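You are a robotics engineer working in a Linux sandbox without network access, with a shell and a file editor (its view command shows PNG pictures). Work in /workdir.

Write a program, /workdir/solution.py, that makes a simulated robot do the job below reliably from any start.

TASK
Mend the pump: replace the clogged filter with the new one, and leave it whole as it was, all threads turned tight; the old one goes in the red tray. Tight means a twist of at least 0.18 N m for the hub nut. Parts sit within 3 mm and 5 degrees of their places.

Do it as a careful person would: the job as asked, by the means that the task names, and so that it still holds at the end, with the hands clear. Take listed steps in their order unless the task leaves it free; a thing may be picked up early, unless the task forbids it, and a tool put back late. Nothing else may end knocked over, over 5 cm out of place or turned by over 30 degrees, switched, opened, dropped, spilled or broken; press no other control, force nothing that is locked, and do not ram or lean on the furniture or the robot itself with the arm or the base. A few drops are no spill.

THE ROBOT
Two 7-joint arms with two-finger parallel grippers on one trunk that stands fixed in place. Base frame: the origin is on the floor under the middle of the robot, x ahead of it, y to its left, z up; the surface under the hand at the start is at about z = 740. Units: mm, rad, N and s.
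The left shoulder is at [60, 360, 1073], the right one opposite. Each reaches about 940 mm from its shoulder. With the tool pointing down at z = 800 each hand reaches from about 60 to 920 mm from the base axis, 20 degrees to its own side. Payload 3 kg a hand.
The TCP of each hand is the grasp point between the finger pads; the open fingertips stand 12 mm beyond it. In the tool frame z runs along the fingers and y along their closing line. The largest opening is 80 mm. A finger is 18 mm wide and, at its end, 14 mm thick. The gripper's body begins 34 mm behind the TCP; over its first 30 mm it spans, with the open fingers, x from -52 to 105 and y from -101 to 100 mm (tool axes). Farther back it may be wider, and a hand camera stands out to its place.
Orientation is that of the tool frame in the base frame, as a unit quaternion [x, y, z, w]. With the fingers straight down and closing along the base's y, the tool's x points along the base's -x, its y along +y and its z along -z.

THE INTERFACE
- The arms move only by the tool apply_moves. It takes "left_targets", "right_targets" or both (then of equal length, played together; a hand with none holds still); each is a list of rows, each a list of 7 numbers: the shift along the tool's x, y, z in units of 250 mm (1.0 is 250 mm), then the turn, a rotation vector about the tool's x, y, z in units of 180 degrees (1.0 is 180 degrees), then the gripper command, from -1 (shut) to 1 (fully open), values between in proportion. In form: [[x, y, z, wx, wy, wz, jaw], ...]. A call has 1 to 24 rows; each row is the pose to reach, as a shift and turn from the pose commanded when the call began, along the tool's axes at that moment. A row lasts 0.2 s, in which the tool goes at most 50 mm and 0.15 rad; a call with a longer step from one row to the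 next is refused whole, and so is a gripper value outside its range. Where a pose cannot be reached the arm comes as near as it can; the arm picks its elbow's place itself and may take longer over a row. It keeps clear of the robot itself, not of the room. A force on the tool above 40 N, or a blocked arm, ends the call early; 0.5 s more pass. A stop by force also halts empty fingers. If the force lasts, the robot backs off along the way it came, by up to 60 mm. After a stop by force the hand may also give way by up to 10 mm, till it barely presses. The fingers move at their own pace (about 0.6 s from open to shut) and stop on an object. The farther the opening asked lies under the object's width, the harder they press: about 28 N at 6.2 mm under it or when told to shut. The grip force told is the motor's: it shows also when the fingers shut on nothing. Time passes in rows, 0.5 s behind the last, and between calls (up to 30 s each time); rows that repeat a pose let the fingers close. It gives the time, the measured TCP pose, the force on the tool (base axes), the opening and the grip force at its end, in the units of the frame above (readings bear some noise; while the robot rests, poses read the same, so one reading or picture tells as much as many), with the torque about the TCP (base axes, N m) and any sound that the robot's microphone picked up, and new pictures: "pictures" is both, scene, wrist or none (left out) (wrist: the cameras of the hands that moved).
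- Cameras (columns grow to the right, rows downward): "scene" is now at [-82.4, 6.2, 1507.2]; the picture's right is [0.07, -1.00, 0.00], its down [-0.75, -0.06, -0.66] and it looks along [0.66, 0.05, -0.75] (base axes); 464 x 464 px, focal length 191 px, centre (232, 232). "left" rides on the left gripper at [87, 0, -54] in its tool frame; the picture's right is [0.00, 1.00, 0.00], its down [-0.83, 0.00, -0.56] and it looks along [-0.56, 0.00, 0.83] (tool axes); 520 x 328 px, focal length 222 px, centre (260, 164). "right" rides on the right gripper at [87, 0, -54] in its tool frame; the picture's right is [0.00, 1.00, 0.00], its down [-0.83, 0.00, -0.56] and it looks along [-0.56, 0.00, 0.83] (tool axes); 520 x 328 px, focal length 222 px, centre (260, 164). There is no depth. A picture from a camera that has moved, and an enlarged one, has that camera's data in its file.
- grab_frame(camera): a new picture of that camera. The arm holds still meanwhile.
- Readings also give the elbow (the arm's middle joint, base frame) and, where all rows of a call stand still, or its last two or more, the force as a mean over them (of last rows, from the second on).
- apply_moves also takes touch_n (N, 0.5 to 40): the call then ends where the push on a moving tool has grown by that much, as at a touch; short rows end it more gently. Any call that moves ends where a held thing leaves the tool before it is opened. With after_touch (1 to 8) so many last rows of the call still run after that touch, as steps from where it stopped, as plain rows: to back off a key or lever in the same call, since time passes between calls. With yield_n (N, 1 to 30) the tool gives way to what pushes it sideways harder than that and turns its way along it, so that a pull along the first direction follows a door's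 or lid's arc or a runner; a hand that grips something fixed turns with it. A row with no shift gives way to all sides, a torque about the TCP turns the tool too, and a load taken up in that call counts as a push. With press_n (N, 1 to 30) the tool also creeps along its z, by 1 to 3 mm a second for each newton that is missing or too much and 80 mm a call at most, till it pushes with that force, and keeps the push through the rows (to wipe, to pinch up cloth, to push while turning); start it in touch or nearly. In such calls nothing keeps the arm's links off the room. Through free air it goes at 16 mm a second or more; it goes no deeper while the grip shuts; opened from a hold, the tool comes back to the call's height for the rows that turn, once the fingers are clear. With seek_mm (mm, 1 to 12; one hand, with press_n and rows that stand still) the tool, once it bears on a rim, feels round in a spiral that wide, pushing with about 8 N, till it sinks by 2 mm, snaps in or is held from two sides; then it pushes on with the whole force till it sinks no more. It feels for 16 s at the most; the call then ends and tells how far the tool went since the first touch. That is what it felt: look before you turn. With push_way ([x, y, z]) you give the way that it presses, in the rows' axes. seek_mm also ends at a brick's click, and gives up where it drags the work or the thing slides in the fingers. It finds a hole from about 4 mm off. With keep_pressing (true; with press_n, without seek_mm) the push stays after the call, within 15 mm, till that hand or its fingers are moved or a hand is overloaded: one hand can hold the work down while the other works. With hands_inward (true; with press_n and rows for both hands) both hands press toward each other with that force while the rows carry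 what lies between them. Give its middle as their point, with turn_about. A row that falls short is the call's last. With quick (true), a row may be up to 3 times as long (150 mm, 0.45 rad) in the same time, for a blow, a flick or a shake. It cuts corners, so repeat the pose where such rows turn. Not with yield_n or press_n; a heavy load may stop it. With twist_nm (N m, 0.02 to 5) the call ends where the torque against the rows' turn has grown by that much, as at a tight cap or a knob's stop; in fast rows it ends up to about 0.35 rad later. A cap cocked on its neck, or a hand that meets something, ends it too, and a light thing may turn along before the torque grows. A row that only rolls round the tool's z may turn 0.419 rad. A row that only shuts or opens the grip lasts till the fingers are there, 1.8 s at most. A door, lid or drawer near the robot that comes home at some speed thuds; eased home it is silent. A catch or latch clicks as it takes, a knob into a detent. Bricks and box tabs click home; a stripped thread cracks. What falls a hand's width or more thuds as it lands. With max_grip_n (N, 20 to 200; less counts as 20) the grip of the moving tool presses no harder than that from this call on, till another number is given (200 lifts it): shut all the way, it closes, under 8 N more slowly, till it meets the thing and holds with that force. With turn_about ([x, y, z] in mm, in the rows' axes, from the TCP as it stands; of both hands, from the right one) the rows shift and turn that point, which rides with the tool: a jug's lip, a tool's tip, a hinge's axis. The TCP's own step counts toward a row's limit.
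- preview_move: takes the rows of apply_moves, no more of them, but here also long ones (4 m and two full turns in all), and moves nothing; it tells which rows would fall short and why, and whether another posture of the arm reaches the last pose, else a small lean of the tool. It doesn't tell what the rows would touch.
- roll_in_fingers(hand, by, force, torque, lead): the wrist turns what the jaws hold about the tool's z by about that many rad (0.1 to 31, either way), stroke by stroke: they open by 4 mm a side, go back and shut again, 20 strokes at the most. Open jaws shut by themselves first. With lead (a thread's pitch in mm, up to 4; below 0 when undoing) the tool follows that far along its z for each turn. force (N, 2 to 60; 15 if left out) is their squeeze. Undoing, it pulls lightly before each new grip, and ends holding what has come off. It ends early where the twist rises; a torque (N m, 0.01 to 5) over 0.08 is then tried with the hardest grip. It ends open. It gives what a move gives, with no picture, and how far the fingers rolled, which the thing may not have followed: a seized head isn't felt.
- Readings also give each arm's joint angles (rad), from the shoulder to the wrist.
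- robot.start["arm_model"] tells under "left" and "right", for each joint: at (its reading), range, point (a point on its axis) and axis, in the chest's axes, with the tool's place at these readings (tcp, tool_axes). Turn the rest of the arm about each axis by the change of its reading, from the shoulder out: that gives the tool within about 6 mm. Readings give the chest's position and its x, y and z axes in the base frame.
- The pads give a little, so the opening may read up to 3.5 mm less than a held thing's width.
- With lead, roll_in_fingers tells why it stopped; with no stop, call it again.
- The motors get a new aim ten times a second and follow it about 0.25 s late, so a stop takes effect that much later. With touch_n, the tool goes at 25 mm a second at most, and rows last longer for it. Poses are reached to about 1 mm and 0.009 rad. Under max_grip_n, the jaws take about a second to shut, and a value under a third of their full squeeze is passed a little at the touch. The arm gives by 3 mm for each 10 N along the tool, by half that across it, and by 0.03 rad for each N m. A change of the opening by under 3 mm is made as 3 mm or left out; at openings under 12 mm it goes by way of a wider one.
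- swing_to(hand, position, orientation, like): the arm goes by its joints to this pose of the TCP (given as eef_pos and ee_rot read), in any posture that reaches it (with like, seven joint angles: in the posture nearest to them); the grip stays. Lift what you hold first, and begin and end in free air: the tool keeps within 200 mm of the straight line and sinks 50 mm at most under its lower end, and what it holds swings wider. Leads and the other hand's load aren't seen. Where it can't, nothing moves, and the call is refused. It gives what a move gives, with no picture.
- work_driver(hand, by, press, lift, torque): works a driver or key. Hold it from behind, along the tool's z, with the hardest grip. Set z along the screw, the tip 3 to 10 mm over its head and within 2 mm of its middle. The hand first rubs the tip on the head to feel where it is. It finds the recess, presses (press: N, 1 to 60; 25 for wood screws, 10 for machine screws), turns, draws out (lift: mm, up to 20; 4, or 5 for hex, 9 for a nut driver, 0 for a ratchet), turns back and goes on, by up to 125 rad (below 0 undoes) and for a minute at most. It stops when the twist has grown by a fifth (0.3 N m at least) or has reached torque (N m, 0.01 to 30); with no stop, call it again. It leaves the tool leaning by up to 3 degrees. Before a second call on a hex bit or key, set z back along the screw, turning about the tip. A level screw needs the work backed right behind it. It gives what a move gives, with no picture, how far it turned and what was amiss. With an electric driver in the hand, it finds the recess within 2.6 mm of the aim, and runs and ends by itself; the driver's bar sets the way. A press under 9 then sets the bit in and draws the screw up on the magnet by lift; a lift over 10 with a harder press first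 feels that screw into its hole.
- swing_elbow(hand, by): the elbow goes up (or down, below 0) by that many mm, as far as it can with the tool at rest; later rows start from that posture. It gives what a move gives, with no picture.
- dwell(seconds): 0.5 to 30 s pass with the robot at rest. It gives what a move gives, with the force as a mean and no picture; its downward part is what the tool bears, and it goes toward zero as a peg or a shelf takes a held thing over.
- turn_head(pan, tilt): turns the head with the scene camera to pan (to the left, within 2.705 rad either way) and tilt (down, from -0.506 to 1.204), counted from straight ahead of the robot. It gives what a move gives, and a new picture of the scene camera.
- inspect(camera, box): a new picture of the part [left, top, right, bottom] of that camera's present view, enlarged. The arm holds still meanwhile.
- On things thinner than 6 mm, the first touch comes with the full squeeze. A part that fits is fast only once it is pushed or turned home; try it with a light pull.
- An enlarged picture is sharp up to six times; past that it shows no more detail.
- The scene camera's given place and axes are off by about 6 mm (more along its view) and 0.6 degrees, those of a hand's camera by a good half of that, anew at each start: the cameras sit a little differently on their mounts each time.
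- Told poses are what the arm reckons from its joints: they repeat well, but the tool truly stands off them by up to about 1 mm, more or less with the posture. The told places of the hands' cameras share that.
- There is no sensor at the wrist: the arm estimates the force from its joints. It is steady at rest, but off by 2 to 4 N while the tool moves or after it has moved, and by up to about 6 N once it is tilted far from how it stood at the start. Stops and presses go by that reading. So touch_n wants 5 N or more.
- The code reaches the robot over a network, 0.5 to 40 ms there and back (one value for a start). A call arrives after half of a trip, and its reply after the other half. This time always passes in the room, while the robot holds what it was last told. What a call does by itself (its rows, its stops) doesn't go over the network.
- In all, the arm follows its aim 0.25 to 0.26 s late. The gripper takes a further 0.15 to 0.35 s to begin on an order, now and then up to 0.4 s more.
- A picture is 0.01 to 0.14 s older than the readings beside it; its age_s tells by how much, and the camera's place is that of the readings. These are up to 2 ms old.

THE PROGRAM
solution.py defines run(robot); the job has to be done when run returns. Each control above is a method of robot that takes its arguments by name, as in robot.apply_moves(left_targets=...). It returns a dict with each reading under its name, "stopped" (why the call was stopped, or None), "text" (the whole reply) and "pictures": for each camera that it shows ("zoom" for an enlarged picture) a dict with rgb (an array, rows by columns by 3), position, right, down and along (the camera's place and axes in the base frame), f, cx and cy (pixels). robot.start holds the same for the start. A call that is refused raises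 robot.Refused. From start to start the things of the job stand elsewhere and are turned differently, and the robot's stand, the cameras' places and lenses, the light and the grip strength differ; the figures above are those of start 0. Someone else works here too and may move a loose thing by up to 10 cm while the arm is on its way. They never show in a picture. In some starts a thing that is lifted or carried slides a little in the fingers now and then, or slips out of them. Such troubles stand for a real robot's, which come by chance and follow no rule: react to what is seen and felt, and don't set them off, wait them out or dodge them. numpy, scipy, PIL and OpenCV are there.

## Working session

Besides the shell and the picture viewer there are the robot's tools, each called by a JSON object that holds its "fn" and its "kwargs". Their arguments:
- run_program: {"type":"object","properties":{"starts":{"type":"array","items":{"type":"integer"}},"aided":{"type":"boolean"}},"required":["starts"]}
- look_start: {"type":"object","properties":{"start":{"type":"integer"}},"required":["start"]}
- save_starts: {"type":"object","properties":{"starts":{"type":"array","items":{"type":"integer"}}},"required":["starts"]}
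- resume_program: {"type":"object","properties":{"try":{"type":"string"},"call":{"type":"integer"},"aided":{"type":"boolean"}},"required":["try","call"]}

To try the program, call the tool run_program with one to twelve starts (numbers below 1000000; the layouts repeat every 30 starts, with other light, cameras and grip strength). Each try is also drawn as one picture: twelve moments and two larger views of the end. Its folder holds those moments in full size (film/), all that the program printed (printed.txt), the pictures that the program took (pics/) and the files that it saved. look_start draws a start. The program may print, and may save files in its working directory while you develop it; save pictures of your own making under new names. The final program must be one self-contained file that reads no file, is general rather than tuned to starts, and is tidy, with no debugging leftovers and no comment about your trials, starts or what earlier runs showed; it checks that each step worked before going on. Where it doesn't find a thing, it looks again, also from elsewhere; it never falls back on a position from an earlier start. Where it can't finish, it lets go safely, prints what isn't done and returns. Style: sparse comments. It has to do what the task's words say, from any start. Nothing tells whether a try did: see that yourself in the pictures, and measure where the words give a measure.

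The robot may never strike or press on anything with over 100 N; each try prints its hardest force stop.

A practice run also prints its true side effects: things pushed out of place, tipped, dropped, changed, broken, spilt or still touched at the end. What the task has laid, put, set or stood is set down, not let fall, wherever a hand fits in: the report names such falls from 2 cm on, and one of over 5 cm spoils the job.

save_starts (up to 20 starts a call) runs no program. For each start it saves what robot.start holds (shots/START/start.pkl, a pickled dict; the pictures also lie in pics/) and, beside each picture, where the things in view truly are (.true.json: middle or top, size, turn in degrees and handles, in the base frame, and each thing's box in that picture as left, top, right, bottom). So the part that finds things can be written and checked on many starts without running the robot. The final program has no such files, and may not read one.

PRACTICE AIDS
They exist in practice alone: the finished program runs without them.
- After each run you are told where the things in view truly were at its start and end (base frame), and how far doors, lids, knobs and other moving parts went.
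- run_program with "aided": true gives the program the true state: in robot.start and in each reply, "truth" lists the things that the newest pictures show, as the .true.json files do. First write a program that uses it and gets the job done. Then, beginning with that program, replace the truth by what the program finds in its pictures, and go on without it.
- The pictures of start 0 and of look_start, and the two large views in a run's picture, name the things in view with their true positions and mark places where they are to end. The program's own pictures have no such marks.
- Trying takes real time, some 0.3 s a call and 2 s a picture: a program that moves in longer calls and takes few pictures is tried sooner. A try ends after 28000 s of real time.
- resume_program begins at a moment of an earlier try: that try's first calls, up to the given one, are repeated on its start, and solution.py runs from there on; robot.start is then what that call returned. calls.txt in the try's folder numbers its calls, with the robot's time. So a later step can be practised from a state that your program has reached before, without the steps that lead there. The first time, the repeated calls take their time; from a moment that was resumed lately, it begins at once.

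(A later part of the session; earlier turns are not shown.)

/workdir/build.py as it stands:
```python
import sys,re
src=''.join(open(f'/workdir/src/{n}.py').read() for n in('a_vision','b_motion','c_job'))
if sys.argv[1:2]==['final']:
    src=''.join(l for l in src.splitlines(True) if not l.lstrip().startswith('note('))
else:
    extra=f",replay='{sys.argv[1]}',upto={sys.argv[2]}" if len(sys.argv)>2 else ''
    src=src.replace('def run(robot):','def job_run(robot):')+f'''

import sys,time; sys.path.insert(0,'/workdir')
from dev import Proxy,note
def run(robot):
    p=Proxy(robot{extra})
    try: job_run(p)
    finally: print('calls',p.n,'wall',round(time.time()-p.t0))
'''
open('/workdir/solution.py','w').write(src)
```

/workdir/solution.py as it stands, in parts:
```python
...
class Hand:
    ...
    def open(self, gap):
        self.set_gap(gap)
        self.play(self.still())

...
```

```bash
cd /workdir; cat src/a_vision.py
```

```text
"""Replace the dishwasher pump's clogged filter. Units: mm, rad, N."""
from contextlib import suppress
from dataclasses import dataclass, field

import cv2
import numpy as np
from scipy.ndimage import gaussian_filter1d
from scipy.spatial.transform import Rotation

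UP = np.array([0.0, 0.0, 1.0])
DOWN = np.diag([-1.0, 1.0, -1.0])
TABLE = 740.0

# Heights over the pump's gasket.
FILTER_SEAT, COLLAR_TOP, SHOULDER, THREAD_START, STUD_TOP = -7.0, 27.0, 46.0, 53.5, 61.0
GASKET_HEIGHT = 61.0
PITCH = 1.25


def turn(vector):
    return Rotation.from_rotvec(vector).as_matrix()


def rotvec(matrix):
    return Rotation.from_matrix(matrix).as_rotvec()


def wrap(angle, period=2 * np.pi):
    return (angle + period / 2) % period - period / 2


def heading(angle):
    return np.array([np.cos(angle), np.sin(angle), 0.0])


def lean(axis):
    """The shortest turn that takes the vertical to this axis."""
    across = np.cross(UP, axis)
    sine = np.linalg.norm(across)
    return turn(across * np.arctan2(sine, axis[2]) / max(sine, 1e-9))


def at_height(point, z):
    return np.array([point[0], point[1], z], float)


def flat_distance(a, b):
    return float(np.hypot(a[0] - b[0], a[1] - b[1]))


@dataclass
class Pose:
    pos: np.ndarray
    rot: np.ndarray = field(default_factory=lambda: np.eye(3))

    def __matmul__(self, other):
        return Pose(self.pos + self.rot @ other.pos, self.rot @ other.rot)

    def inverse(self):
        return Pose(-self.rot.T @ self.pos, self.rot.T)

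    def nudged(self, change):
        return self @ Pose(change[:3], turn(change[3:]))

    def raised(self, by):
        return Pose(self.pos + by * UP, self.rot)

    def along(self, by):
        return Pose(self.pos + by * self.axis, self.rot)

    def turned_to(self, yaw):
        return Pose(self.pos, lean(self.axis) @ turn(UP * yaw))

    @property
    def axis(self):
        return self.rot[:, 2]

    @property
    def tilt(self):
        return float(np.arccos(np.clip(self.rot[2, 2], -1, 1)))

    @property
    def yaw(self):
        level = lean(self.axis).T @ self.rot
        return float(np.arctan2(level[1, 0], level[0, 0]))


def upright(pos, yaw=0.0):
    return Pose(np.array(pos, float), turn(UP * yaw))


class View:
    """A picture; mount is its camera's error in its own axes, and hue the wood's as that camera sees it."""

    def __init__(self, picture, mount=np.zeros(6), hue=None):
        self.rgb = picture["rgb"].astype(np.float32)
        axes = np.array([picture["right"], picture["down"], picture["along"]], float).T
        self.camera = Pose(np.array(picture["position"], float), axes).nudged(mount)
        self.focal = picture["f"]
        self.middle = np.array([picture["cx"], picture["cy"]]) - 0.5
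        self.hue = self.table_hue() if hue is None else hue

    def pixels(self, points):
        local = (points - self.camera.pos) @ self.camera.rot
        return local[..., :2] / np.maximum(local[..., 2:], 1e-3) * self.focal + self.middle

    def colours(self, points):
        """The colours seen at a grid of points; NaN outside the picture."""
        pixels = np.clip(self.pixels(points), -9, 9999).astype(np.float32)
        return cv2.remap(self.rgb, pixels, None, cv2.INTER_LINEAR, borderValue=(np.nan,) * 3)

    def table_hue(self):
        """The commonest warm hue on the table."""
        x, y = np.mgrid[300:800:12.0, -500:500:12.0]
        logs = np.log(self.colours(np.stack([x, y, np.full_like(x, TABLE)], -1)) + 4).reshape(-1, 3)
        hues = (logs - logs.mean(1, keepdims=True))[np.nan_to_num(logs[:, 0] - logs[:, 2]) > 0.16]
        if not len(hues):
            return np.array([0.24, 0.04, -0.28])
        alike = np.linalg.norm(hues[::5, None] - hues, axis=-1) < 0.07
        return hues[alike[alike.sum(1).argmax()]].mean(0)

    def wood(self):
        """The table's log colour in this picture."""
        logs = np.log(self.rgb[::4, ::4].reshape(-1, 3) + 4)
        light = logs.mean(1)
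        wooden = np.linalg.norm(logs - light[:, None] - self.hue, axis=1) < 0.08
        return self.hue + np.percentile(light[wooden] if wooden.sum() > 50 else light, 60)


class Plan:
    """A view laid onto a level plane, as log colour against the table's wood."""

    def __init__(self, view, middle, reach, z, step=2.0):
        self.step = step
        ticks = np.arange(-reach, reach + step, step)
        x, y = np.meshgrid(middle[0] + ticks, middle[1] + ticks, indexing="ij")
        self.points = np.stack([x, y, np.full_like(x, z)], -1)
        logs = np.log(view.colours(self.points) + 4)
        self.seen = np.isfinite(logs).all(-1)
        self.tint = np.where(self.seen[..., None], logs - view.wood(), 0).astype(np.float32)

    def likeness(self, tint, spread):
        """How near the colours are to this one; spread is for brightness and for hue."""
        off = self.tint - np.float32(tint)
        light = off.mean(-1)
        hue = np.linalg.norm(off - light[..., None], axis=-1)
        return np.exp(-0.5 * ((light / spread[0]) ** 2 + (hue / spread[1]) ** 2)) * self.seen

    def bare(self):
        return self.likeness((0, 0, 0), (0.25, 0.09)) > 0.3

    def distances(self, point):
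        return np.linalg.norm(self.points[..., :2] - point[:2], axis=-1)

    def stencil(self, reach):
        ticks = np.arange(-np.ceil(reach / self.step), np.ceil(reach / self.step) + 1) * self.step
        return np.meshgrid(ticks, ticks, indexing="ij")

    @staticmethod
    def contrast(image, inside, outside):
        kernel = inside / max(inside.sum(), 1) - outside / max(outside.sum(), 1)
        return cv2.filter2D(image.astype(np.float32), -1, kernel.astype(np.float32),
                            borderType=cv2.BORDER_CONSTANT)

    def round_score(self, image, high, low):
        """How far one ring stands out from another, in most directions."""
        x, y = self.stencil(max(high + low))
        radius = np.hypot(x, y)
        sector = np.floor(np.arctan2(y, x) / (np.pi / 4)) % 8
        scores = [self.contrast(image, (sector == k) & (radius >= high[0]) & (radius <= high[1]),
                                (sector == k) & (radius >= low[0]) & (radius <= low[1]))
                  for k in range(8)]
        return np.sort(scores, axis=0)[1:6].mean(0)

    def peaks(self, score, least, count):
        score = score.copy()
        found = []
        for _ in range(count):
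            cell = np.unravel_index(score.argmax(), score.shape)
            if score[cell] < least:
                break
            found.append(self.points[cell])
            score[self.distances(self.points[cell]) < 30] = -1
        return found


@dataclass
class Outline:
    """A wall's ground plan between two heights; its tone (RGB weights) rises along the normals."""
    points: np.ndarray
    normals: np.ndarray
    low: float
    high: float
    tone: tuple = None


def circle(radius, low, high, tone, count=72):
    normals = np.array([heading(a)[:2] for a in np.arange(count) * 2 * np.pi / count])
    return Outline(normals * radius, normals, low, high, tone)


def blade(tone):
    along = np.arange(28.0, 136.0, 4.0)
    side = np.column_stack([along, 17.3 - 0.0443 * along])
    signs = [(1, 1), (1, -1), (-1, 1), (-1, -1)]
    return Outline(np.vstack([side * s for s in signs]),
                   np.vstack([np.tile((0.0, s[1]), (len(side), 1)) for s in signs]), 1.4, 12.3, tone)


LIGHTER, DARKER, WARMER = (0.34, 0.33, 0.33), (-0.34, -0.33, -0.33), (0.7, 0.0, -0.7)


@dataclass(frozen=True, eq=False)
class Part:
    """A part's frame lies in the middle of its underside, with z along its bore.

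    From afar, it shows as a ring of its tint at the height of its face, beside a ring of another colour.
    It is gripped across its width, with the TCP at the height hold. It looks the same after a turn by period.
    """
    name: str
    outlines: tuple
    tint: tuple
    spread: tuple
    rings: tuple
    face: float
    height: float = 0.0
    width: float = 0.0
    hold: float = 0.0
    period: float = 0.0


PUMP = Part("pump", (circle(78.8, 0, 0, LIGHTER, 120), circle(72.3, 0, 0, DARKER, 120)),
            (), (), ((65, 70.5), (73.5, 78)), 0.0)
NUT = Part("hub nut", (circle(16.1, 3.5, 19, LIGHTER), circle(4.2, 19, 19, LIGHTER, 24)),
           (-1.5, -1.3, -1.0), (0.6, 0.35), ((7, 15), (22, 30)), 11.0, 19.0, 33.0, 14.0)
ARM = Part("spray arm", (blade(WARMER), circle(8.6, 19, 19, LIGHTER, 48), circle(20.9, 0, 19, WARMER, 48)),
           (-0.7, -0.25, 0.35), (0.5, 0.25), ((11, 19), (1, 7)), 19.0, 19.0, 42.0, 14.0, np.pi)
NEW = Part("new filter", (circle(61.3, 1, 4, (0, 0, -1), 96), circle(13.6, 31, 31, LIGHTER, 48)),
           (-0.1, 0.1, 0.45), (0.4, 0.2), ((34, 58), (66, 75)), 3.0, 31.0, 41.0, 28.0, np.pi / 3)
OLD = Part("clogged filter", (circle(61.3, 1, 4, None, 96), circle(13.6, 31, 31, LIGHTER, 48)),
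           (-0.65, -0.8, -1.05), (0.4, 0.2), ((34, 58), (66, 75)), 3.0, 31.0, 41.0, 28.0)


def trace(view, outline, pose, window):
    """Looks across an outline for its edge. Gives rows of: ray (3), point (2), normal (2), height."""
    eye = (pose.inverse() @ view.camera).pos
    facing = ((eye[:2] - outline.points) * outline.normals).sum(1) > 0
    heights = np.where(facing, outline.low, outline.high)
    pixel = np.linalg.norm(eye) / view.focal
    step = pixel / 4
    half = int(window / step) + 6
    base = np.column_stack([outline.points, heights]) @ pose.rot.T + pose.pos
    across = outline.normals @ pose.rot[:, :2].T * step
    colours = view.colours(base[:, None] + across[:, None] * np.arange(-half, half + 1)[:, None])
    seen = np.isfinite(colours).all((1, 2))
    slopes = gaussian_filter1d(np.nan_to_num(colours), 2.5, axis=1, order=1, mode="nearest") * 4
    slopes = slopes @ outline.tone if outline.tone else np.linalg.norm(slopes, axis=-1) / 1.7
    peak = (slopes * (1 - 0.5 * np.linspace(-1, 1, 2 * half + 1) ** 2))[:, 2:-2].argmax(1) + 2
    rows = np.arange(len(peak))
    peak += np.sign(slopes[rows, peak + 1] - slopes[rows, peak - 1]).astype(int) * (
        np.maximum(slopes[rows, peak + 1], slopes[rows, peak - 1]) > slopes[rows, peak])
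    before, top, after = (slopes[rows, peak + k] for k in (-1, 0, 1))
    shift = np.clip(0.5 * (after - before) / np.maximum(2 * top - before - after, 1e-6), -1, 1)
    rays = (base + across * (peak + shift - half)[:, None] - view.camera.pos) @ view.camera.rot
    marks = np.column_stack([rays, outline.points, outline.normals, heights])
    return marks[seen & (top > 3.5)], int(seen.sum())


def misfit(marks, camera, pose):
    eye = pose.inverse() @ camera
    rays = marks[:, :3] @ eye.rot.T
    hits = eye.pos[:2] + rays[:, :2] * ((marks[:, 7] - eye.pos[2]) / rays[:, 2])[:, None]
    return ((hits - marks[:, 3:5]) * marks[:, 5:7]).sum(1)


def fit(views, outlines, guess, play, mount_play=(0,) * 6, windows=(6, 4, 2.5, 1.5), sightings=None):
    """Fits a pose, and the camera's mount if that has play, to the edges in the views.

    The edges are first sought at each view's own sighting, if there are any.
    Gives the pose, the mount's change and, for each outline, the share of it that was found.
    """
    scale = np.array([*play, *mount_play], float)
    free = np.flatnonzero(scale)
    cameras = [view.camera for view in views]
    state = np.zeros(12)

    def misfits(at):
        pose = guess.nudged(at[:6] * scale[:6])
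        eyes = [camera.nudged(at[6:] * scale[6:]) for camera in cameras]
        return [misfit(marks, eyes[i], pose) for i, marks, _ in traced]

    for window in windows:
        for view, camera in zip(views, cameras):
            view.camera = camera.nudged(state[6:] * scale[6:])
        poses = sightings or [guess.nudged(state[:6] * scale[:6])] * len(views)
        traced = [(i, *trace(view, outline, poses[i], 2.5 if sightings else window))
                  for outline in outlines for i, view in enumerate(views)]
        sightings = None
        for softness in (window / 2, window / 4, window / 4, window / 5):
            errors = np.concatenate(misfits(state))
            slopes = np.column_stack([(np.concatenate(misfits(state + 1e-3 * np.eye(12)[k])) - errors) / 1e-3
                                      for k in free])
            weighted = slopes.T / (1 + (errors / softness) ** 2) ** 2
            state[free] -= np.linalg.solve(weighted @ slopes + np.eye(len(free)), weighted @ errors + state[free])
    for view, camera in zip(views, cameras):
        view.camera = camera
    tolerance = max(0.7, 0.9 * np.linalg.norm(cameras[0].pos - guess.pos) / views[0].focal)
    near = np.reshape([(abs(e) < tolerance).sum() for e in misfits(state)], (len(outlines), -1)).sum(1)
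    seen = np.reshape([count for _, _, count in traced], (len(outlines), -1)).sum(1)
    return guess.nudged(state[:6] * scale[:6]), state[6:] * scale[6:], near / np.maximum(seen, 20)


def with_ribs(view, pose):
    """The filter's pose with its x along a rib."""
    angles = np.radians(np.arange(0, 360, 0.5))
    spokes = np.array([heading(a) for a in angles])
    points = spokes[:, None] * np.arange(28.0, 55.0)[:, None] + 3.5 * UP
    light = np.median(np.nan_to_num(view.colours(points @ pose.rot.T + pose.pos).mean(-1)), axis=1)
    lines = gaussian_filter1d(light, 2, mode="wrap") - gaussian_filter1d(light, 8, mode="wrap")
    folded = np.sort(lines.reshape(6, -1), axis=0)[1:5].mean(0)
    return pose.nudged(np.array([0, 0, 0, 0, 0, wrap(angles[folded.argmax()], np.pi / 3)]))


def with_blades(view, pose):
    """The spray arm's pose with its x along the blades."""
    angles = np.radians(np.arange(180.0))
    spokes = np.array([heading(a) for a in angles])
    points = spokes[:, None] * np.r_[-130:-40:3.0, 40:130:3.0][:, None] + 10 * UP
    logs = np.log(view.colours(points @ pose.rot.T + pose.pos) + 4) - view.wood()
    seen = np.isfinite(logs).all(-1)
    blue = np.nan_to_num(logs[..., 2] - logs[..., 0]) > 0.8
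    score = gaussian_filter1d(blue.sum(1) / np.maximum(seen.sum(1), 10), 4, mode="wrap")
    return pose.nudged(np.array([0, 0, 0, 0, 0, angles[score.argmax()]]))


def spot(view, part, middle, reach, foot, count=4):
    """Rough poses of things that look like the part, with its underside at this height."""
    plan = Plan(view, middle, reach + 80, foot + part.face)
    image = plan.likeness(part.tint, part.spread) if part.tint else plan.tint.mean(-1)
    score = np.where(plan.distances(middle) < reach, plan.round_score(image, *part.rings), -1)
    return [upright(at_height(point, foot)) for point in plan.peaks(score, 0.15, count)]


def recognise(view, part, guess, loose=False, least=0.5):
    """The part's exact pose near the guess, or None; a loose part may lie aslant and at another height."""
    if part is ARM:
        guess = with_blades(view, guess)
    play = (8, 8, 6 * loose, 0.15 * loose, 0.15 * loose, 0.1 * (part is ARM))
    pose, _, shares = fit([view], part.outlines, guess, play, windows=(8, 6, 4, 2.5, 1.5))
    if shares[:2].min() < least:
        return None
    return with_ribs(view, pose) if part is NEW else pose


def sight_pump(view, middle, reach):
    """The pump's pose as an uncalibrated camera sees it, or None."""
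    guesses = [guess for foot in TABLE + GASKET_HEIGHT + np.arange(-24, 25, 6)
               for guess in spot(view, PUMP, middle, reach, foot, 1)]
    fits = [fit([view], PUMP.outlines, guess, (8, 8, 6, 0.01, 0.01, 0)) for guess in guesses]
    pose, _, shares = max(fits, key=lambda entry: entry[2].min(), default=(None, None, [0]))
    return pose if min(shares) > 0.45 else None


def measure_pump(views, near):
    """The pump's pose and the error of the camera's mount, from views on several sides; or None."""
    seen = [(view, sight_pump(view, near, 45)) for view in views]
    seen = [pair for pair in seen if pair[1]]
    if len(seen) < 4:
        return None
    views, sightings = zip(*seen)
    pump, change, shares = fit(views, PUMP.outlines, upright(at_height(near, TABLE + GASKET_HEIGHT)),
                               (10, 10, 0.7, 0, 0, 0), (3, 3, 6, 0.007, 0.007, 0.007), (30, 4, 2.5, 1.5), sightings)
    note("measure", len(seen), pump.pos, change * [1, 1, 1, 100, 100, 100], shares)
    return (pump, change) if shares.min() > 0.55 else None


def on_spindle(view, part, guess):
    """The pose of a part whose bore is round the spindle, or None."""
    if part is ARM:
        guess = with_blades(view, guess)
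    outlines = part.outlines[:1] + part.outlines[2:]
    pose, _, shares = fit([view], outlines, guess, (0.3, 0.3, 6, 0.02, 0.02, 0.1 * (part is ARM)))
    note("spindle", part.name, pose.pos, shares)
    if shares[0] < 0.4:
        return None
    return with_ribs(view, pose) if part is NEW else pose


def in_fingers(view, part, tool, held):
    """The part's pose in the tool, or None; small changes are within the error of the fit."""
    play = (3, 1.5, 3, 0.02, 0.1, 0.05 * (part is ARM))
    slides = [(0, 0, 0)] + [(x, z, pitch) for x in (0, -5, 5) for z in (0, -6) for pitch in (0, -0.2, 0.2, -0.45, 0.45)]
    fits = []
    for x, z, pitch in slides:
        guess = tool @ Pose(np.array([x, 0, z], float), turn((0, pitch, 0))) @ held
        pose, _, shares = fit([view], part.outlines, guess, play, windows=(5, 3, 2, 1.2))
        fits.append((min(shares[0] / 0.5, shares[1] / 0.7), tool.inverse() @ pose))
        if fits[0][0] > 1:
            break
    quality, seen = max(fits, key=lambda entry: entry[0])
    if quality < 0.7:
        return None
    change = held.inverse() @ seen
    same = np.hypot(*change.pos[:2]) < 1.2 and abs(change.pos[2]) < 1.8 and change.tilt < 0.03
    return held if same else seen


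def spot_tray(view, middle, reach):
    """The middle of the red tray, or None; a part of it may be hidden."""
    plan = Plan(view, middle, reach + 130, TABLE + 22, 3.0)
    red = plan.tint[..., 0] - plan.tint[..., 1] > 0.55
    image = red.astype(float) - plan.bare()
    x, y = plan.stencil(145)
    scores = []
    for angle in np.radians(np.arange(0, 90, 5)):
        out = np.maximum(abs(x * np.cos(angle) + y * np.sin(angle)), abs(y * np.cos(angle) - x * np.sin(angle)))
        scores.append(plan.contrast(image, (out > 62) & (out < 85), (out > 85) & (out < 105)))
    score = np.where(plan.distances(middle) < reach, np.max(scores, axis=0), -1)
    found = plan.peaks(score, 0.7, 1)
    return at_height(found[0], TABLE) if found else None


def off_pump(points, pump):
    """How far points lie, seen from above, from the pump, whose motor and blades run along its x."""
    x, y, _ = np.moveaxis(abs((points - pump.pos) @ pump.rot), -1, 0)
    return np.minimum(np.hypot(x, y) - 85, np.hypot(np.maximum(x - 125, 0), y) - 30)


def bare_place(view, pump, shoulder, length, taken):
    """The best pose on bare table for a thing of this length, with room for the gripper; or None."""
    plan = Plan(view, pump.pos, 600, TABLE, 4.0)
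    bare = cv2.morphologyEx(plan.bare().astype(np.uint8), cv2.MORPH_CLOSE, np.ones((2, 2), np.uint8))
    away, reach = off_pump(plan.points, pump), plan.distances(shoulder)
    bare[away < 0] = 0
    for point in taken:
        bare[plan.distances(point) < 30] = 0
    room = cv2.distanceTransform(bare, cv2.DIST_L2, 5) * plan.step
    ahead, side = plan.points[..., 0], plan.points[..., 1] * np.sign(shoulder[1])
    allowed = (reach > 310) & (reach < 740) & (ahead < pump.pos[0]) & (side > -180) & (side < 490)
    cost = 0.08 * away + 0.8 * np.maximum(350 - reach, 0) + 0.1 * np.maximum(-side, 0)

    def least_along(image, span, yaw):
        x, y = plan.stencil(span / 2)
        line = (abs(y * np.cos(yaw) - x * np.sin(yaw)) < plan.step) & (np.hypot(x, y) <= span / 2)
        return cv2.erode(image, line.astype(np.uint8))

    options = []
    for yaw in np.radians(np.arange(0, 180, 15)):
        for_part = least_along(room, length, yaw)
        for_gripper = least_along(away, 130, yaw + np.pi / 2) - 45
        score = np.minimum(for_part, 65) + 0.5 * np.minimum(for_gripper, 110) - cost
        score[~allowed | (for_part < 38) | (for_gripper < 15)] = -np.inf
        cell = np.unravel_index(score.argmax(), score.shape)
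        options.append((score[cell], yaw, cell))
    score, yaw, cell = max(options)
    return upright(plan.points[cell], yaw) if np.isfinite(score) else None
```

```bash
cd /workdir; cat src/b_motion.py
```

```text
PALM, FINGERTIP = 34.0, 12.0
GRIPPER = np.array([(x, y, 0) for x in (-105, -50, 0, 52) for y in (-100, -50, 0, 50, 100)], float)


class Trouble(Exception):
    """The job cannot go on."""


class Slip(Trouble):
    """The part has left the fingers."""


class Rig:
    """The robot, with its latest readings and its scene camera."""

    def __init__(self, robot):
        self.robot = robot
        self.readings = dict(robot.start)
        self.hue = View(robot.start["pictures"]["scene"]).hue
        self.box = None

    def call(self, control, **arguments):
        reply = getattr(self.robot, control)(**arguments)
        self.readings.update(reply)
        return reply

    def overview(self):
        """An enlarged picture of the table."""
        if self.box is None:
            view = View(self.call("turn_head", pan=0.0, tilt=0.85)["pictures"]["scene"])
            corners = view.pixels(np.array([(x, y, TABLE) for x in (220, 900) for y in (-620, 620)], float))
            size = view.rgb.shape[1::-1]
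            self.box = [int(edge) for edge in (*np.maximum(corners.min(0), 0), *np.minimum(corners.max(0), size))]
        return View(self.call("inspect", camera="scene", box=self.box)["pictures"]["zoom"], hue=self.hue)


class Hand:
    """One arm. Its poses have z up along the fingers, so that upright means pointing down."""

    def __init__(self, rig, side):
        self.rig, self.side = rig, side
        self.sign = 1 if side == "left" else -1
        self.shoulder = np.array([60.0, 360.0 * self.sign, 1073.0])
        self.hue = View(rig.robot.start["pictures"][side]).hue
        self.mount = np.zeros(6)
        self.jaw = 1.0
        self.pump = None
        self.part = None
        self.held = None

    def reading(self, name):
        return self.rig.readings[f"{self.side}_{name}"]

    @property
    def pose(self):
        rot = Rotation.from_quat(self.reading("ee_rot")).as_matrix()
        return Pose(np.array(self.reading("eef_pos"), float), rot @ DOWN)

    @property
    def gap(self):
        return self.reading("finger_gap")

    @property
    def twist(self):
        return self.reading("wrist_torque")[2]

    @property
    def lost_hold(self):
        return "left the tool" in (self.rig.readings["stopped"] or "")

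    @property
    def load(self):
        """The pose of the part in the fingers."""
        return self.pose @ self.held

    @property
    def clear_height(self):
        """From this height on, the fingers and what they hold pass over the pump."""
        return TABLE + GASKET_HEIGHT + STUD_TOP + 15 + max(-self.held.pos[2] if self.part else 0, 12)

    def at_spindle(self, pose):
        return flat_distance(pose.pos, self.pump.pos) < 10

    def bearing(self, point):
        return float(np.arctan2(point[1] - self.shoulder[1], point[0] - self.shoulder[0]))

    def wrist_middle(self, point):
        """The yaw at which the wrist stands in the middle of its range."""
        return self.bearing(point) - 0.87 * self.sign

    def easiest(self, pose, period):
        """Of the poses that differ by turns of this period, one that suits the wrist and spares the pump."""
        easy = self.bearing(pose.pos) - 0.3 * self.sign
        nearest = easy + wrap(pose.yaw - easy, period)
        if self.at_spindle(pose):
            return pose.turned_to(nearest)

        def merit(yaw):
            body = pose.pos + GRIPPER @ turn(UP * yaw).T
            return min(off_pump(body, self.pump).min(), 15) - 6 * abs(yaw - easy)

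        turns = max(period, 0.25) * np.arange(-6, 7)
        return pose.turned_to(max(nearest + turns[abs(turns) < 1.6], key=merit))

    def over(self, point, z):
        return upright(at_height(point, z), self.bearing(point))

    def viewpoint(self, aim, z, back):
        """A pose to look at this point from: within reach, and short of what stands behind the pump."""
        way = heading(self.bearing(aim))
        limit = self.pump.pos[0] + 60 if self.pump else 620
        back = max(back, flat_distance(aim, self.shoulder) - 750, (aim[0] - limit) / max(way[0], 0.3))
        return self.over(aim - back * way, z)

    def look(self):
        return View(self.rig.call("grab_frame", camera=self.side)["pictures"][self.side], self.mount, self.hue)

    def row(self, pose):
        change = self.pose.inverse() @ pose
        return [*(DOWN @ change.pos / 250), *(DOWN @ rotvec(change.rot) / np.pi), self.jaw]

    def still(self, count=1):
        return [[0.0] * 6 + [self.jaw]] * count

    def play(self, rows, **options):
        """Tells whether the rows ran to their end."""
        rows = [[float(number) for number in row] for row in rows]
        reply = self.rig.call("apply_moves", **{f"{self.side}_targets": rows}, **options)
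        if self.part and (self.lost_hold or self.gap < 12):
            name, self.part = self.part.name, None
            raise Slip(f"the {name} has slipped")
        if any("out of reach" in key for key in reply):
            raise Trouble("a pose is out of reach")
        return not reply["stopped"]

    def way_to(self, goal, step):
        """Poses on the straight way to the goal, never winding the wrist past its ends."""
        ends = []
        for pose in (self.pose, goal):
            middle = self.wrist_middle(pose.pos)
            ends.append(np.array([*pose.pos, *rotvec(lean(pose.axis)), middle + wrap(pose.yaw - middle)]))
        way = ends[1] - ends[0]
        turning = np.linalg.norm(way[3:6]) + abs(way[6])
        count = int(max(np.linalg.norm(way[:3]) / step, turning / 0.14)) + 1
        stages = [ends[0] + way * min(k / count, 1) for k in range(1, count + 2)]
        return [Pose(stage[:3], turn(stage[3:6]) @ turn(UP * stage[6])) for stage in stages]

    def move(self, goal, step=45.0, **options):
        """Tells whether the hand got to the goal."""
        for _ in range(8):
            poses = self.way_to(goal, step)
            last = len(poses) <= 22
            if not self.play([self.row(pose) for pose in (poses if last else poses[:18])], **options):
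                return False
            if last:
                return True
        return False

    def go(self, goal, step=45.0):
        if not self.move(goal, step) and not (self.lost_hold and self.move(goal, step)):
            raise Trouble(f"the {self.side} hand is blocked")

    def travel(self, goal):
        """Goes to a pose by a way that clears the pump."""
        start, clear = self.pose, self.clear_height
        if flat_distance(start.pos, goal.pos) > 15 or np.linalg.norm(rotvec(start.rot.T @ goal.rot)) > 0.15:
            if start.pos[2] < clear - 5:
                self.go(start.raised(clear - start.pos[2]))
            if goal.pos[2] < clear - 5:
                self.go(goal.raised(clear - goal.pos[2]))
        self.go(goal, 15.0 if goal.pos[2] < clear - 5 else 45.0)

    def unwind(self):
        """Near the shoulder the first and third joints wind up against each other; this undoes it."""
        joints = self.reading("joint angles")
        if abs(joints[2]) < 0.55 or flat_distance(self.pose.pos, self.shoulder) > 560:
            return
        self.go(self.over(self.pose.pos, max(self.pose.pos[2], 950)))
        like = [-self.sign * self.bearing(self.pose.pos), joints[1] * np.cos(joints[2]), 0, joints[3], 0, joints[5], 0]
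        with suppress(self.rig.robot.Refused):
            self.rig.call("swing_to", hand=self.side, position=self.reading("eef_pos"),
                          orientation=self.reading("ee_rot"), like=[float(angle) for angle in like])
        note("unwind", joints, self.reading("joint angles"))

    def feel(self, goal, force=7.0):
        """Goes slowly to a pose, or till it touches something."""
        for _ in range(3):
            start = self.pose
            if self.move(goal, 4.0, touch_n=force) or np.linalg.norm(self.pose.pos - start.pos) < 2:
                break

    def roll(self, angle, rise=0.0, pace=0.4, **options):
        """Turns about the fingers' axis, anticlockwise from above. Tells whether it got there."""
        count = int(np.ceil(abs(angle) / pace))
        return self.play([[0, 0, -rise * k / count / 250, 0, 0, -angle * k / count / np.pi, self.jaw]
                          for k in range(1, count + 1)], **options)

    def set_gap(self, gap):
        """Sets the opening for the moves to come."""
        self.part = None
        self.jaw = min(gap / 40 - 1, 1.0)

    def open(self, gap):
        self.set_gap(gap)
        self.play(self.still())

    def shut(self, part):
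        """Tells whether the fingers stopped at the part's width."""
        self.jaw = -1.0
        self.play(self.still())
        return abs(self.gap - part.width + 1) < 4

    def rest(self):
        self.set_gap(80)
        self.travel(upright((480, 400 * self.sign, 1040)))
```

```bash
cd /workdir; cat src/c_job.py
```

```text
ANY_TURN = 0.01
TIGHT = 0.18
STROKE = 4.8
LEAD = PITCH * STROKE / (2 * np.pi)


class Job:
    def __init__(self, robot):
        self.rig = Rig(robot)
        self.left, self.right = Hand(self.rig, "left"), Hand(self.rig, "right")
        self.places = {}

    def steps(self):
        return [("find the pump", self.survey),
                ("take the hub nut off", self.remove_nut),
                ("take the spray arm off", self.remove_arm),
                ("put the clogged filter in the red tray", self.remove_filter),
                ("fit the new filter", self.fit_filter),
                ("put the spray arm back", self.fit_arm),
                ("screw the hub nut on tight", self.fit_nut),
                ("take the hands clear", self.right.rest)]

    # Looking

    def vantages(self, hand, near, hints):
        """Takes the hand to ever wider viewpoints; yields the view, the point aimed at and the reach round it."""
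        def aims():
            if near is not None:
                yield near, 900, 60
                yield near, 1000, 170
            for hint in hints():
                yield hint, 960, 130
            for x, y in ((550, 0), (550, 300), (400, 150), (700, 150), (400, 400), (700, 400), (400, -100)):
                yield np.array([x, y * hand.sign, 0.0]), 1020, 200

        for aim, z, reach in aims():
            hand.travel(hand.viewpoint(aim, max(z, hand.clear_height), (reach - 60) / 2))
            yield hand.look(), aim, reach

    def identify(self, hand, view, part, guess, loose):
        if part is not PUMP and hand.at_spindle(guess):
            pose = on_spindle(view, part, upright(at_height(hand.pump.pos, guess.pos[2])))
            if pose:
                return pose
        return recognise(view, part, guess, loose)

    def hints(self, hand, part, foot):
        """Where the scene camera shows things like this part."""
        middle = np.array([480.0, 100.0 * hand.sign])
        return [guess.pos for guess in spot(self.rig.overview(), part, middle, 480, foot, 3)]

    def find(self, hand, part, near, feet, loose):
        for view, aim, reach in self.vantages(hand, near, lambda: self.hints(hand, part, feet[0])):
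            for foot in feet:
                for guess in spot(view, part, aim, reach, foot):
                    pose = self.identify(hand, view, part, guess, loose)
                    if pose:
                        return pose
        raise Trouble(f"the {part.name} is not to be found")

    def find_astray(self, hand, part, near):
        hand.set_gap(80)
        return self.find(hand, part, near, TABLE + np.arange(3.0, 130.0, 14.0), True)

    def find_tray(self, hand, near):
        def hints():
            hint = spot_tray(self.rig.overview(), np.array([560.0, -250.0]), 450)
            return [] if hint is None else [hint]

        for view, aim, reach in self.vantages(hand, near, hints):
            tray = spot_tray(view, aim, reach + 60)
            if tray is not None:
                return tray
        raise Trouble("the red tray is not to be found")

    def calibrate(self, hand, near):
        """Measures the pump and the hand camera's mount together. Gives the views that it took."""
        for first, aim, reach in self.vantages(hand, near, lambda: self.hints(hand, PUMP, TABLE + GASKET_HEIGHT)):
            rough, views = sight_pump(first, aim, reach), []
            if rough is None:
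                continue
            for roll, height, ahead, pitch in ((-1.6, 170, 0, 0), (-0.8, 110, -70, 0), (0, 95, 0, 0),
                                               (0.8, 150, 20, 0.3), (1.6, 100, 0, 0)):
                pose = upright(at_height(rough.pos, TABLE + GASKET_HEIGHT + height),
                               hand.wrist_middle(rough.pos) - roll * hand.sign)
                hand.travel(pose.nudged(np.array([ahead, 0, 0, 0, pitch, 0])))
                views.append(hand.look())
            measured = measure_pump(views, rough.pos)
            if measured:
                hand.pump, hand.mount = measured
                for view in views:
                    view.camera = view.camera.nudged(hand.mount)
                return views
        raise Trouble("the pump is not to be found")

    def watch_pump(self, hand, view):
        """Measures the pump anew. Tells whether it still stands where it stood."""
        before = hand.pump
        seen = recognise(view, PUMP, before, least=0.25)
        note("pump", seen and seen.pos)
        hand.pump = seen or self.find(hand, PUMP, before.pos, [before.pos[2]], False).turned_to(before.yaw)
        return seen is not None and flat_distance(seen.pos, before.pos) < 4

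    def look_at_pump(self, hand, yaw):
        for _ in range(4):
            hand.travel(hand.pump.raised(95).turned_to(yaw))
            view = hand.look()
            if self.watch_pump(hand, view):
                return view
        raise Trouble("the pump does not stand still")

    def watch_load(self, hand, view):
        """Measures the part in the fingers anew. Tells whether it sits as it sat."""
        before = hand.held
        seen = in_fingers(view, hand.part, hand.pose, before)
        note("load", seen and (seen.pos, np.degrees(rotvec(seen.rot)), seen is before))
        hand.held = seen or before
        return hand.held is before

    def seated(self, hand, part, foot):
        """Looks, from several sides if need be, whether the part is down at this height over the gasket."""
        hand.set_gap(80)
        for roll in (0.0, 0.9, -0.9):
            view = self.look_at_pump(hand, hand.bearing(hand.pump.pos) + roll)
            seen = on_spindle(view, part, hand.pump.raised(foot))
            note("SEATED", part.name, seen and (seen.pos - hand.pump.raised(foot).pos, np.degrees([seen.tilt, wrap(seen.yaw - hand.pump.yaw, part.period or ANY_TURN)])))
            if seen and np.linalg.norm(seen.pos - hand.pump.raised(foot).pos) < 2.2:
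                return True
        return False

    def in_tray(self, hand, near):
        """Looks where the clogged filter lies. Gives its pose, and whether it lies flat in the tray."""
        view = hand.look()
        tray = spot_tray(view, near.pos, 100)
        old = recognise(view, OLD, near, True) or self.find_astray(hand, OLD, near.pos)
        if tray is None:
            tray = self.find_tray(hand, near.pos)
        note("IN TRAY", old.pos - tray, np.degrees(old.tilt))
        return old, flat_distance(old.pos, tray) < 30 and old.pos[2] < TABLE + 14

    # Handling

    def grip(self, hand, part, pose):
        """Grips a part that lies at this pose. Tells whether it sits well in the fingers."""
        hold = part.hold
        if hand.at_spindle(pose):
            hold = max(hold, hand.pump.pos[2] + STUD_TOP - PALM + 1.5 - pose.pos[2])
        grasp = hand.easiest(pose.along(hold), np.pi if part is ARM else ANY_TURN)
        hand.set_gap(part.width + 22)
        hand.travel(grasp.along(part.height - hold + 18))
        hand.feel(grasp)
        held = hand.pose.inverse() @ pose
        held.pos[1] = 0
        if np.linalg.norm(hand.pose.pos - grasp.pos) < 3.5 and hand.shut(part):
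            hand.held = held if hand.at_spindle(pose) else in_fingers(hand.look(), part, hand.pose, held)
            note("grip", part.name, held.pos, hand.held and (hand.held.pos, np.degrees(rotvec(hand.held.rot))))
            if hand.held and np.linalg.norm(hand.held.pos - held.pos) < 4:
                hand.part = part
                return True
        self.let_go(hand, part)
        return False

    def let_go(self, hand, part):
        hand.open(part.width + 16)
        hand.go(hand.pose.along(45))

    def pick(self, hand, part, pose, loose=False):
        """Takes hold of a part that was last seen at this pose."""
        for _ in range(6):
            hand.set_gap(part.width + 22)
            above = hand.easiest(upright(pose.pos, pose.yaw), np.pi if part is ARM else ANY_TURN)
            if hand.at_spindle(pose):
                view = self.look_at_pump(hand, above.yaw)
            else:
                hand.travel(above.raised(hand.clear_height - pose.pos[2]))
                hand.unwind()
                hand.travel(above.raised(part.height + 50))
                view = hand.look()
            seen = self.identify(hand, view, part, pose, loose)
            note("pick", part.name, pose.pos, seen and (seen.pos, np.degrees([seen.tilt, seen.yaw])))
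            if seen is None:
                pose, loose = self.find_astray(hand, part, pose.pos), True
                continue
            if part is ARM:
                seen = seen.turned_to(pose.yaw + wrap(seen.yaw - pose.yaw, np.pi))
            if flat_distance(seen.pos, pose.pos) < 10 and self.grip(hand, part, seen):
                return
            pose = seen
        raise Trouble(f"the {part.name} cannot be gripped")

    def pick_off_pump(self, hand, part, foot):
        hand.set_gap(part.width + 22)
        self.look_at_pump(hand, hand.easiest(hand.pump, part.period or ANY_TURN).yaw)
        if not self.grip(hand, part, hand.pump.raised(foot)):
            self.pick(hand, part, hand.pump.raised(foot))

    def deliver(self, hand, action):
        """Lifts the gripped part and takes it where it belongs, fetching it again if it slips."""
        part = hand.part
        for _ in range(5):
            try:
                self.lift(hand)
                return action()
            except Slip:
                note("SLIP", part.name, hand.pose.pos)
                hand.open(80)
                self.pick(hand, part, self.find_astray(hand, part, hand.pose.pos), True)
        raise Trouble(f"the {part.name} keeps slipping")

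    def lift(self, hand):
        if hand.at_spindle(hand.load):
            hand.go(hand.pose.raised(max(hand.pump.pos[2] + STUD_TOP + 12 - hand.load.pos[2], 5)), 6.0)
        else:
            hand.go(hand.pose.raised(20), 8.0)

    def carry(self, hand, goal):
        """Takes the part in the fingers to this pose, up to turns that do not show. Gives the hand's pose."""
        tool = goal @ hand.held.inverse()
        if hand.part is not ARM:
            period = hand.part.period or ANY_TURN
            tool = goal.turned_to(goal.yaw + hand.easiest(tool, period).yaw - tool.yaw) @ hand.held.inverse()
        hand.travel(tool)
        return tool

    def lower(self, hand, tool, foot, force=7.0):
        """Lowers the part under this pose till it touches, at most a little past this height.

        Gives what is still missing.
        """
        hand.feel(tool.raised(foot - 2.5 - (tool @ hand.held).pos[2]), force)
        return hand.load.pos[2] - foot

    def set_down(self, hand, goal):
        """Tells whether the part found level ground at this pose; if not, it stays in the fingers."""
        part = hand.part
        self.carry(hand, goal.raised(30))
        if not self.watch_load(hand, hand.look()):
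            self.carry(hand, goal.raised(30))
        if self.lower(hand, hand.pose, goal.pos[2]) > 5:
            hand.go(hand.pose.raised(30))
            return False
        self.places[part] = hand.load
        self.let_go(hand, part)
        return True

    def free_place(self, hand, taken):
        """A place on the table for the part in the fingers; the nut leaves the best one to the spray arm."""
        taken = taken + [pose.pos for part, pose in self.places.items() if part is not hand.part]
        for _ in range(2):
            view = self.rig.overview()
            place = bare_place(view, hand.pump, hand.shoulder, 280, taken)
            if hand.part is not ARM:
                kept = [place.pos + k * heading(place.yaw) for k in range(-140, 141, 35)] if place else []
                place = bare_place(view, hand.pump, hand.shoulder, 0, taken + kept)
            if place:
                return place
            hand.travel(upright((520, 400 * hand.sign, 1000)))
        raise Trouble("there is no free place on the table")

    def park(self, hand, place):
        part, taken = hand.part, []
        for _ in range(3):
            if part is ARM:
                place = hand.easiest(place @ hand.held.inverse(), np.pi) @ hand.held
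            if self.set_down(hand, place):
                if not recognise(hand.look(), part, self.places[part]):
                    note("PARKED NOT SEEN")
                    self.places[part] = self.find_astray(hand, part, place.pos)
                hand.unwind()
                return
            taken.append(place.pos)
            place = self.free_place(hand, taken)
        raise Trouble(f"the {part.name} cannot be set down")

    def discard(self, hand, tray):
        for _ in range(4):
            tray, before = self.find_tray(hand, tray), tray
            if flat_distance(tray, before) < 25 and self.set_down(hand, upright(tray).raised(4)):
                return
        raise Trouble("the clogged filter does not go into the tray")

    def thread_on(self, hand, yaw, ledge):
        """Lowers the part's bore over the spindle, past the ledge at this height over the gasket."""
        for _ in range(4):
            self.carry(hand, hand.pump.raised(STUD_TOP + 14).turned_to(yaw))
            view = hand.look()
            self.watch_load(hand, view)
            if not self.watch_pump(hand, view):
                continue
            tool = self.carry(hand, hand.pump.raised(STUD_TOP + 6).turned_to(yaw))
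            foot = hand.pump.pos[2] + ledge - 5
            if self.lower(hand, tool, foot) > 3 and self.lower(hand, tool, foot, 15) > 3:
                note("SEEK", hand.load.pos)
                hand.play(hand.still(3), press_n=9, seek_mm=2.5)
            note("threaded", hand.load.pos)
            if hand.load.pos[2] - foot < 3:
                return
            self.lift(hand)
        raise Trouble(f"the {hand.part.name} does not go onto the spindle")

    def push_filter_on(self, hand):
        """The palm would meet the stud before the filter is home, so the fingertips push it the last bit."""
        self.thread_on(hand, hand.pump.yaw, COLLAR_TOP)
        hand.feel(hand.pose.raised(hand.pump.pos[2] + STUD_TOP - PALM + 3 - hand.pose.pos[2]), 28)
        above = upright(at_height(hand.pump.pos, hand.load.pos[2] + NEW.height + FINGERTIP + 12), hand.pose.yaw)
        hand.open(NEW.width + 12)
        hand.go(above)
        hand.open(31)
        home = hand.pump.raised(FILTER_SEAT + NEW.height + FINGERTIP).turned_to(above.yaw)
        for force in (22, 28):
            hand.feel(home.raised(-0.45 * force), force)
            note("pressed", hand.pose.pos - home.pos, hand.reading("contact_force"))
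            if hand.pose.pos[2] - home.pos[2] < 1.5:
                break
        hand.go(hand.pose.raised(35), 10.0)

    def lay_arm_on(self, hand):
        tool = hand.easiest(hand.pump @ hand.held.inverse(), np.pi)
        self.thread_on(hand, tool.yaw + hand.held.yaw, SHOULDER)
        self.lower(hand, hand.pose, hand.pump.pos[2] + COLLAR_TOP)
        self.let_go(hand, ARM)

    def mount(self, hand, part, pose, foot, action):
        """Puts a part on the spindle, and again if it is not seen at its seat."""
        for attempt in range(3):
            self.pick(hand, part, pose, part is NEW or attempt > 0)
            self.deliver(hand, lambda: action(hand))
            if self.seated(hand, part, foot):
                return
            pose = self.find_astray(hand, part, hand.pump.pos)
        raise Trouble(f"the {part.name} does not come to its seat")

    # The nut

    def at_nut(self, hand, foot, roll):
        return hand.pump.raised(foot + NUT.hold).turned_to(hand.wrist_middle(hand.pump.pos) + roll)

    def reach_nut(self, hand, foot, roll):
        hand.set_gap(NUT.width + 16)
        self.look_at_pump(hand, self.at_nut(hand, foot, roll).yaw)
        hand.go(self.at_nut(hand, foot + 22, roll))
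        hand.feel(self.at_nut(hand, foot, roll))

    def grip_nut(self, hand, foot, roll):
        """Takes a new grip on the nut on its stud, with the wrist at this roll from its middle."""
        back = roll - wrap(hand.pose.yaw - hand.wrist_middle(hand.pump.pos))
        if abs(back) > 0.15:
            hand.open(NUT.width + 13)
            hand.roll(back)
        for _ in range(3):
            hand.play([hand.row(self.at_nut(hand, foot, roll))])
            if hand.shut(NUT):
                return
            self.let_go(hand, NUT)
            self.reach_nut(hand, foot, roll)
        raise Trouble("the hub nut cannot be gripped")

    def unscrew(self, hand):
        """Undoes the nut till it follows a light pull, and ends holding it."""
        foot = SHOULDER
        self.reach_nut(hand, foot, -STROKE / 2)
        for stroke in range(14):
            self.grip_nut(hand, foot, -STROKE / 2)
            hand.roll(STROKE, LEAD)
            foot = min(foot + LEAD, THREAD_START)
            if stroke >= 6:
                start = hand.pose
                hand.move(start.raised(2.8), 2.0)
                note("pull", stroke, hand.pose.pos[2] - start.pos[2], hand.reading("contact_force"))
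                if hand.pose.pos[2] - start.pos[2] > 1.1 and hand.move(start.raised(6), 1.5, touch_n=7):
                    hand.part, hand.held = NUT, upright(-NUT.hold * UP)
                    return
        raise Trouble("the hub nut does not come off")

    def screw_on(self, hand):
        """Runs the nut down in long strokes, slowly where its seat is near, and tightens it."""
        foot, unloaded = THREAD_START, []
        for _ in range(16):
            self.grip_nut(hand, foot, STROKE / 2)
            unloaded.append(hand.twist)
            if foot - SHOULDER > LEAD:
                free = hand.roll(-STROKE, -LEAD, twist_nm=0.35)
            else:
                free = all(hand.roll(-STROKE / 2, 0, 0.13, twist_nm=0.25) for _ in range(2))
            foot = max(foot - LEAD, SHOULDER)
            if free:
                unloaded.append(hand.twist)
            elif self.tighten(hand, foot, np.median(unloaded)):
                return
        raise Trouble("the hub nut does not get tight")

    def tighten(self, hand, foot, unloaded):
        """Turns on in small steps to about twice the twist that counts as tight.

        The reading drifts, so the twist must also be felt to fall away when the fingers open.
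        """
        self.grip_nut(hand, foot, 0.7)
        twists = [0.0] * 4
        for step in range(36):
            hand.roll(-0.04)
            twists.append(hand.twist - unloaded)
            note("twist", step, round(twists[-1], 2), round(unloaded, 2), hand.gap)
            if np.mean(twists[-4:]) > 1.8 * TIGHT or np.mean(twists[-2:]) > 2.5 * TIGHT:
                loaded = hand.twist
                hand.open(NUT.width + 13)
                note("TIGHT", np.array(twists[-4:]), round(loaded - hand.twist, 2))
                if loaded - hand.twist > 1.3 * TIGHT:
                    return True
                hand.shut(NUT)
                twists = [0.0] * 4
            elif step >= 15 and np.mean(np.sort(twists)[-3:]) < 1.2 * TIGHT:
                break
        return False

    # The steps

    def survey(self):
        self.left.rest()
        self.right.rest()
        views = self.calibrate(self.right, None)
        seat = with_blades(views[0], self.right.pump.raised(COLLAR_TOP))
        arm, _, _ = fit(views, ARM.outlines[:1], seat, (0, 0, 0, 0, 0, 0.1))
        self.right.pump = self.right.pump.turned_to(arm.yaw)
        note("blades", np.degrees(arm.yaw))

    def remove_nut(self):
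        hand = self.right
        self.unscrew(hand)
        place = self.free_place(hand, [])
        self.deliver(hand, lambda: self.park(hand, place))

    def remove_arm(self):
        hand = self.right
        self.pick_off_pump(hand, ARM, COLLAR_TOP)
        place = self.free_place(hand, [])
        self.deliver(hand, lambda: self.park(hand, place))

    def remove_filter(self):
        hand = self.right
        tray = self.find_tray(hand, None)
        hand.unwind()
        self.pick_off_pump(hand, OLD, FILTER_SEAT)
        # The stud keeps the fingers high on the collar; eased up a little, the filter gives a deeper hold.
        with suppress(Slip):
            hand.go(hand.pose.raised(12), 3.0)
        hand.open(OLD.width + 22)
        self.pick(hand, OLD, hand.pump.raised(FILTER_SEAT + 6))
        for _ in range(3):
            self.deliver(hand, lambda: self.discard(hand, tray))
            old, inside = self.in_tray(hand, self.places[OLD])
            if inside:
                hand.rest()
                hand.unwind()
                return
            self.pick(hand, OLD, old, True)
        raise Trouble("the clogged filter does not stay in the tray")

    def fit_filter(self):
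        hand = self.left
        hand.pump = self.right.pump
        self.calibrate(hand, hand.pump.pos)
        hand.pump = hand.pump.turned_to(self.right.pump.yaw)
        self.mount(hand, NEW, self.find(hand, NEW, None, [TABLE + 8], True), FILTER_SEAT, self.push_filter_on)
        hand.rest()

    def fit_arm(self):
        self.mount(self.right, ARM, self.places[ARM], COLLAR_TOP, self.lay_arm_on)

    def fit_nut(self):
        hand = self.right
        for attempt in range(3):
            if attempt:
                self.remove_nut()
            self.pick(hand, NUT, self.places[NUT])
            self.deliver(hand, lambda: self.thread_on(hand, 0, STUD_TOP))
            hand.open(NUT.width + 13)
            self.screw_on(hand)
            self.let_go(hand, NUT)
            if self.seated(hand, NUT, SHOULDER):
                return
        raise Trouble("the hub nut does not come to its seat")

    def give_up(self):
        """Sets down what the hands hold, and takes them clear."""
        troubles = (Trouble, self.rig.robot.Refused)
        for hand in (self.left, self.right):
            with suppress(*troubles):
                if hand.part:
                    self.lift(hand)
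                    self.park(hand, self.free_place(hand, []))
            with suppress(*troubles):
                if hand.part:
                    self.lower(hand, hand.pose, TABLE)
            with suppress(*troubles):
                hand.open(hand.gap + 16)
                hand.rest()


def run(robot):
    job = Job(robot)
    steps = job.steps()
    for index, (_, step) in enumerate(steps):
        try:
            step()
        except (Trouble, robot.Refused) as trouble:
            job.give_up()
            print(f"Stopped: {trouble}. Not done: {'; '.join(name for name, _ in steps[index:])}.")
            return
    print("The pump is mended.")
```

```bash
cd /workdir; python3 build.py; python3 -c "import ast;ast.parse(open('solution.py').read())"; cp -r src keep/src_019; ls keep
```

```text
027_right.json
027_right.png
028_right.json
028_right.png
029_zoom.json
029_zoom.png
031_right.json
031_right.png
src_019
```

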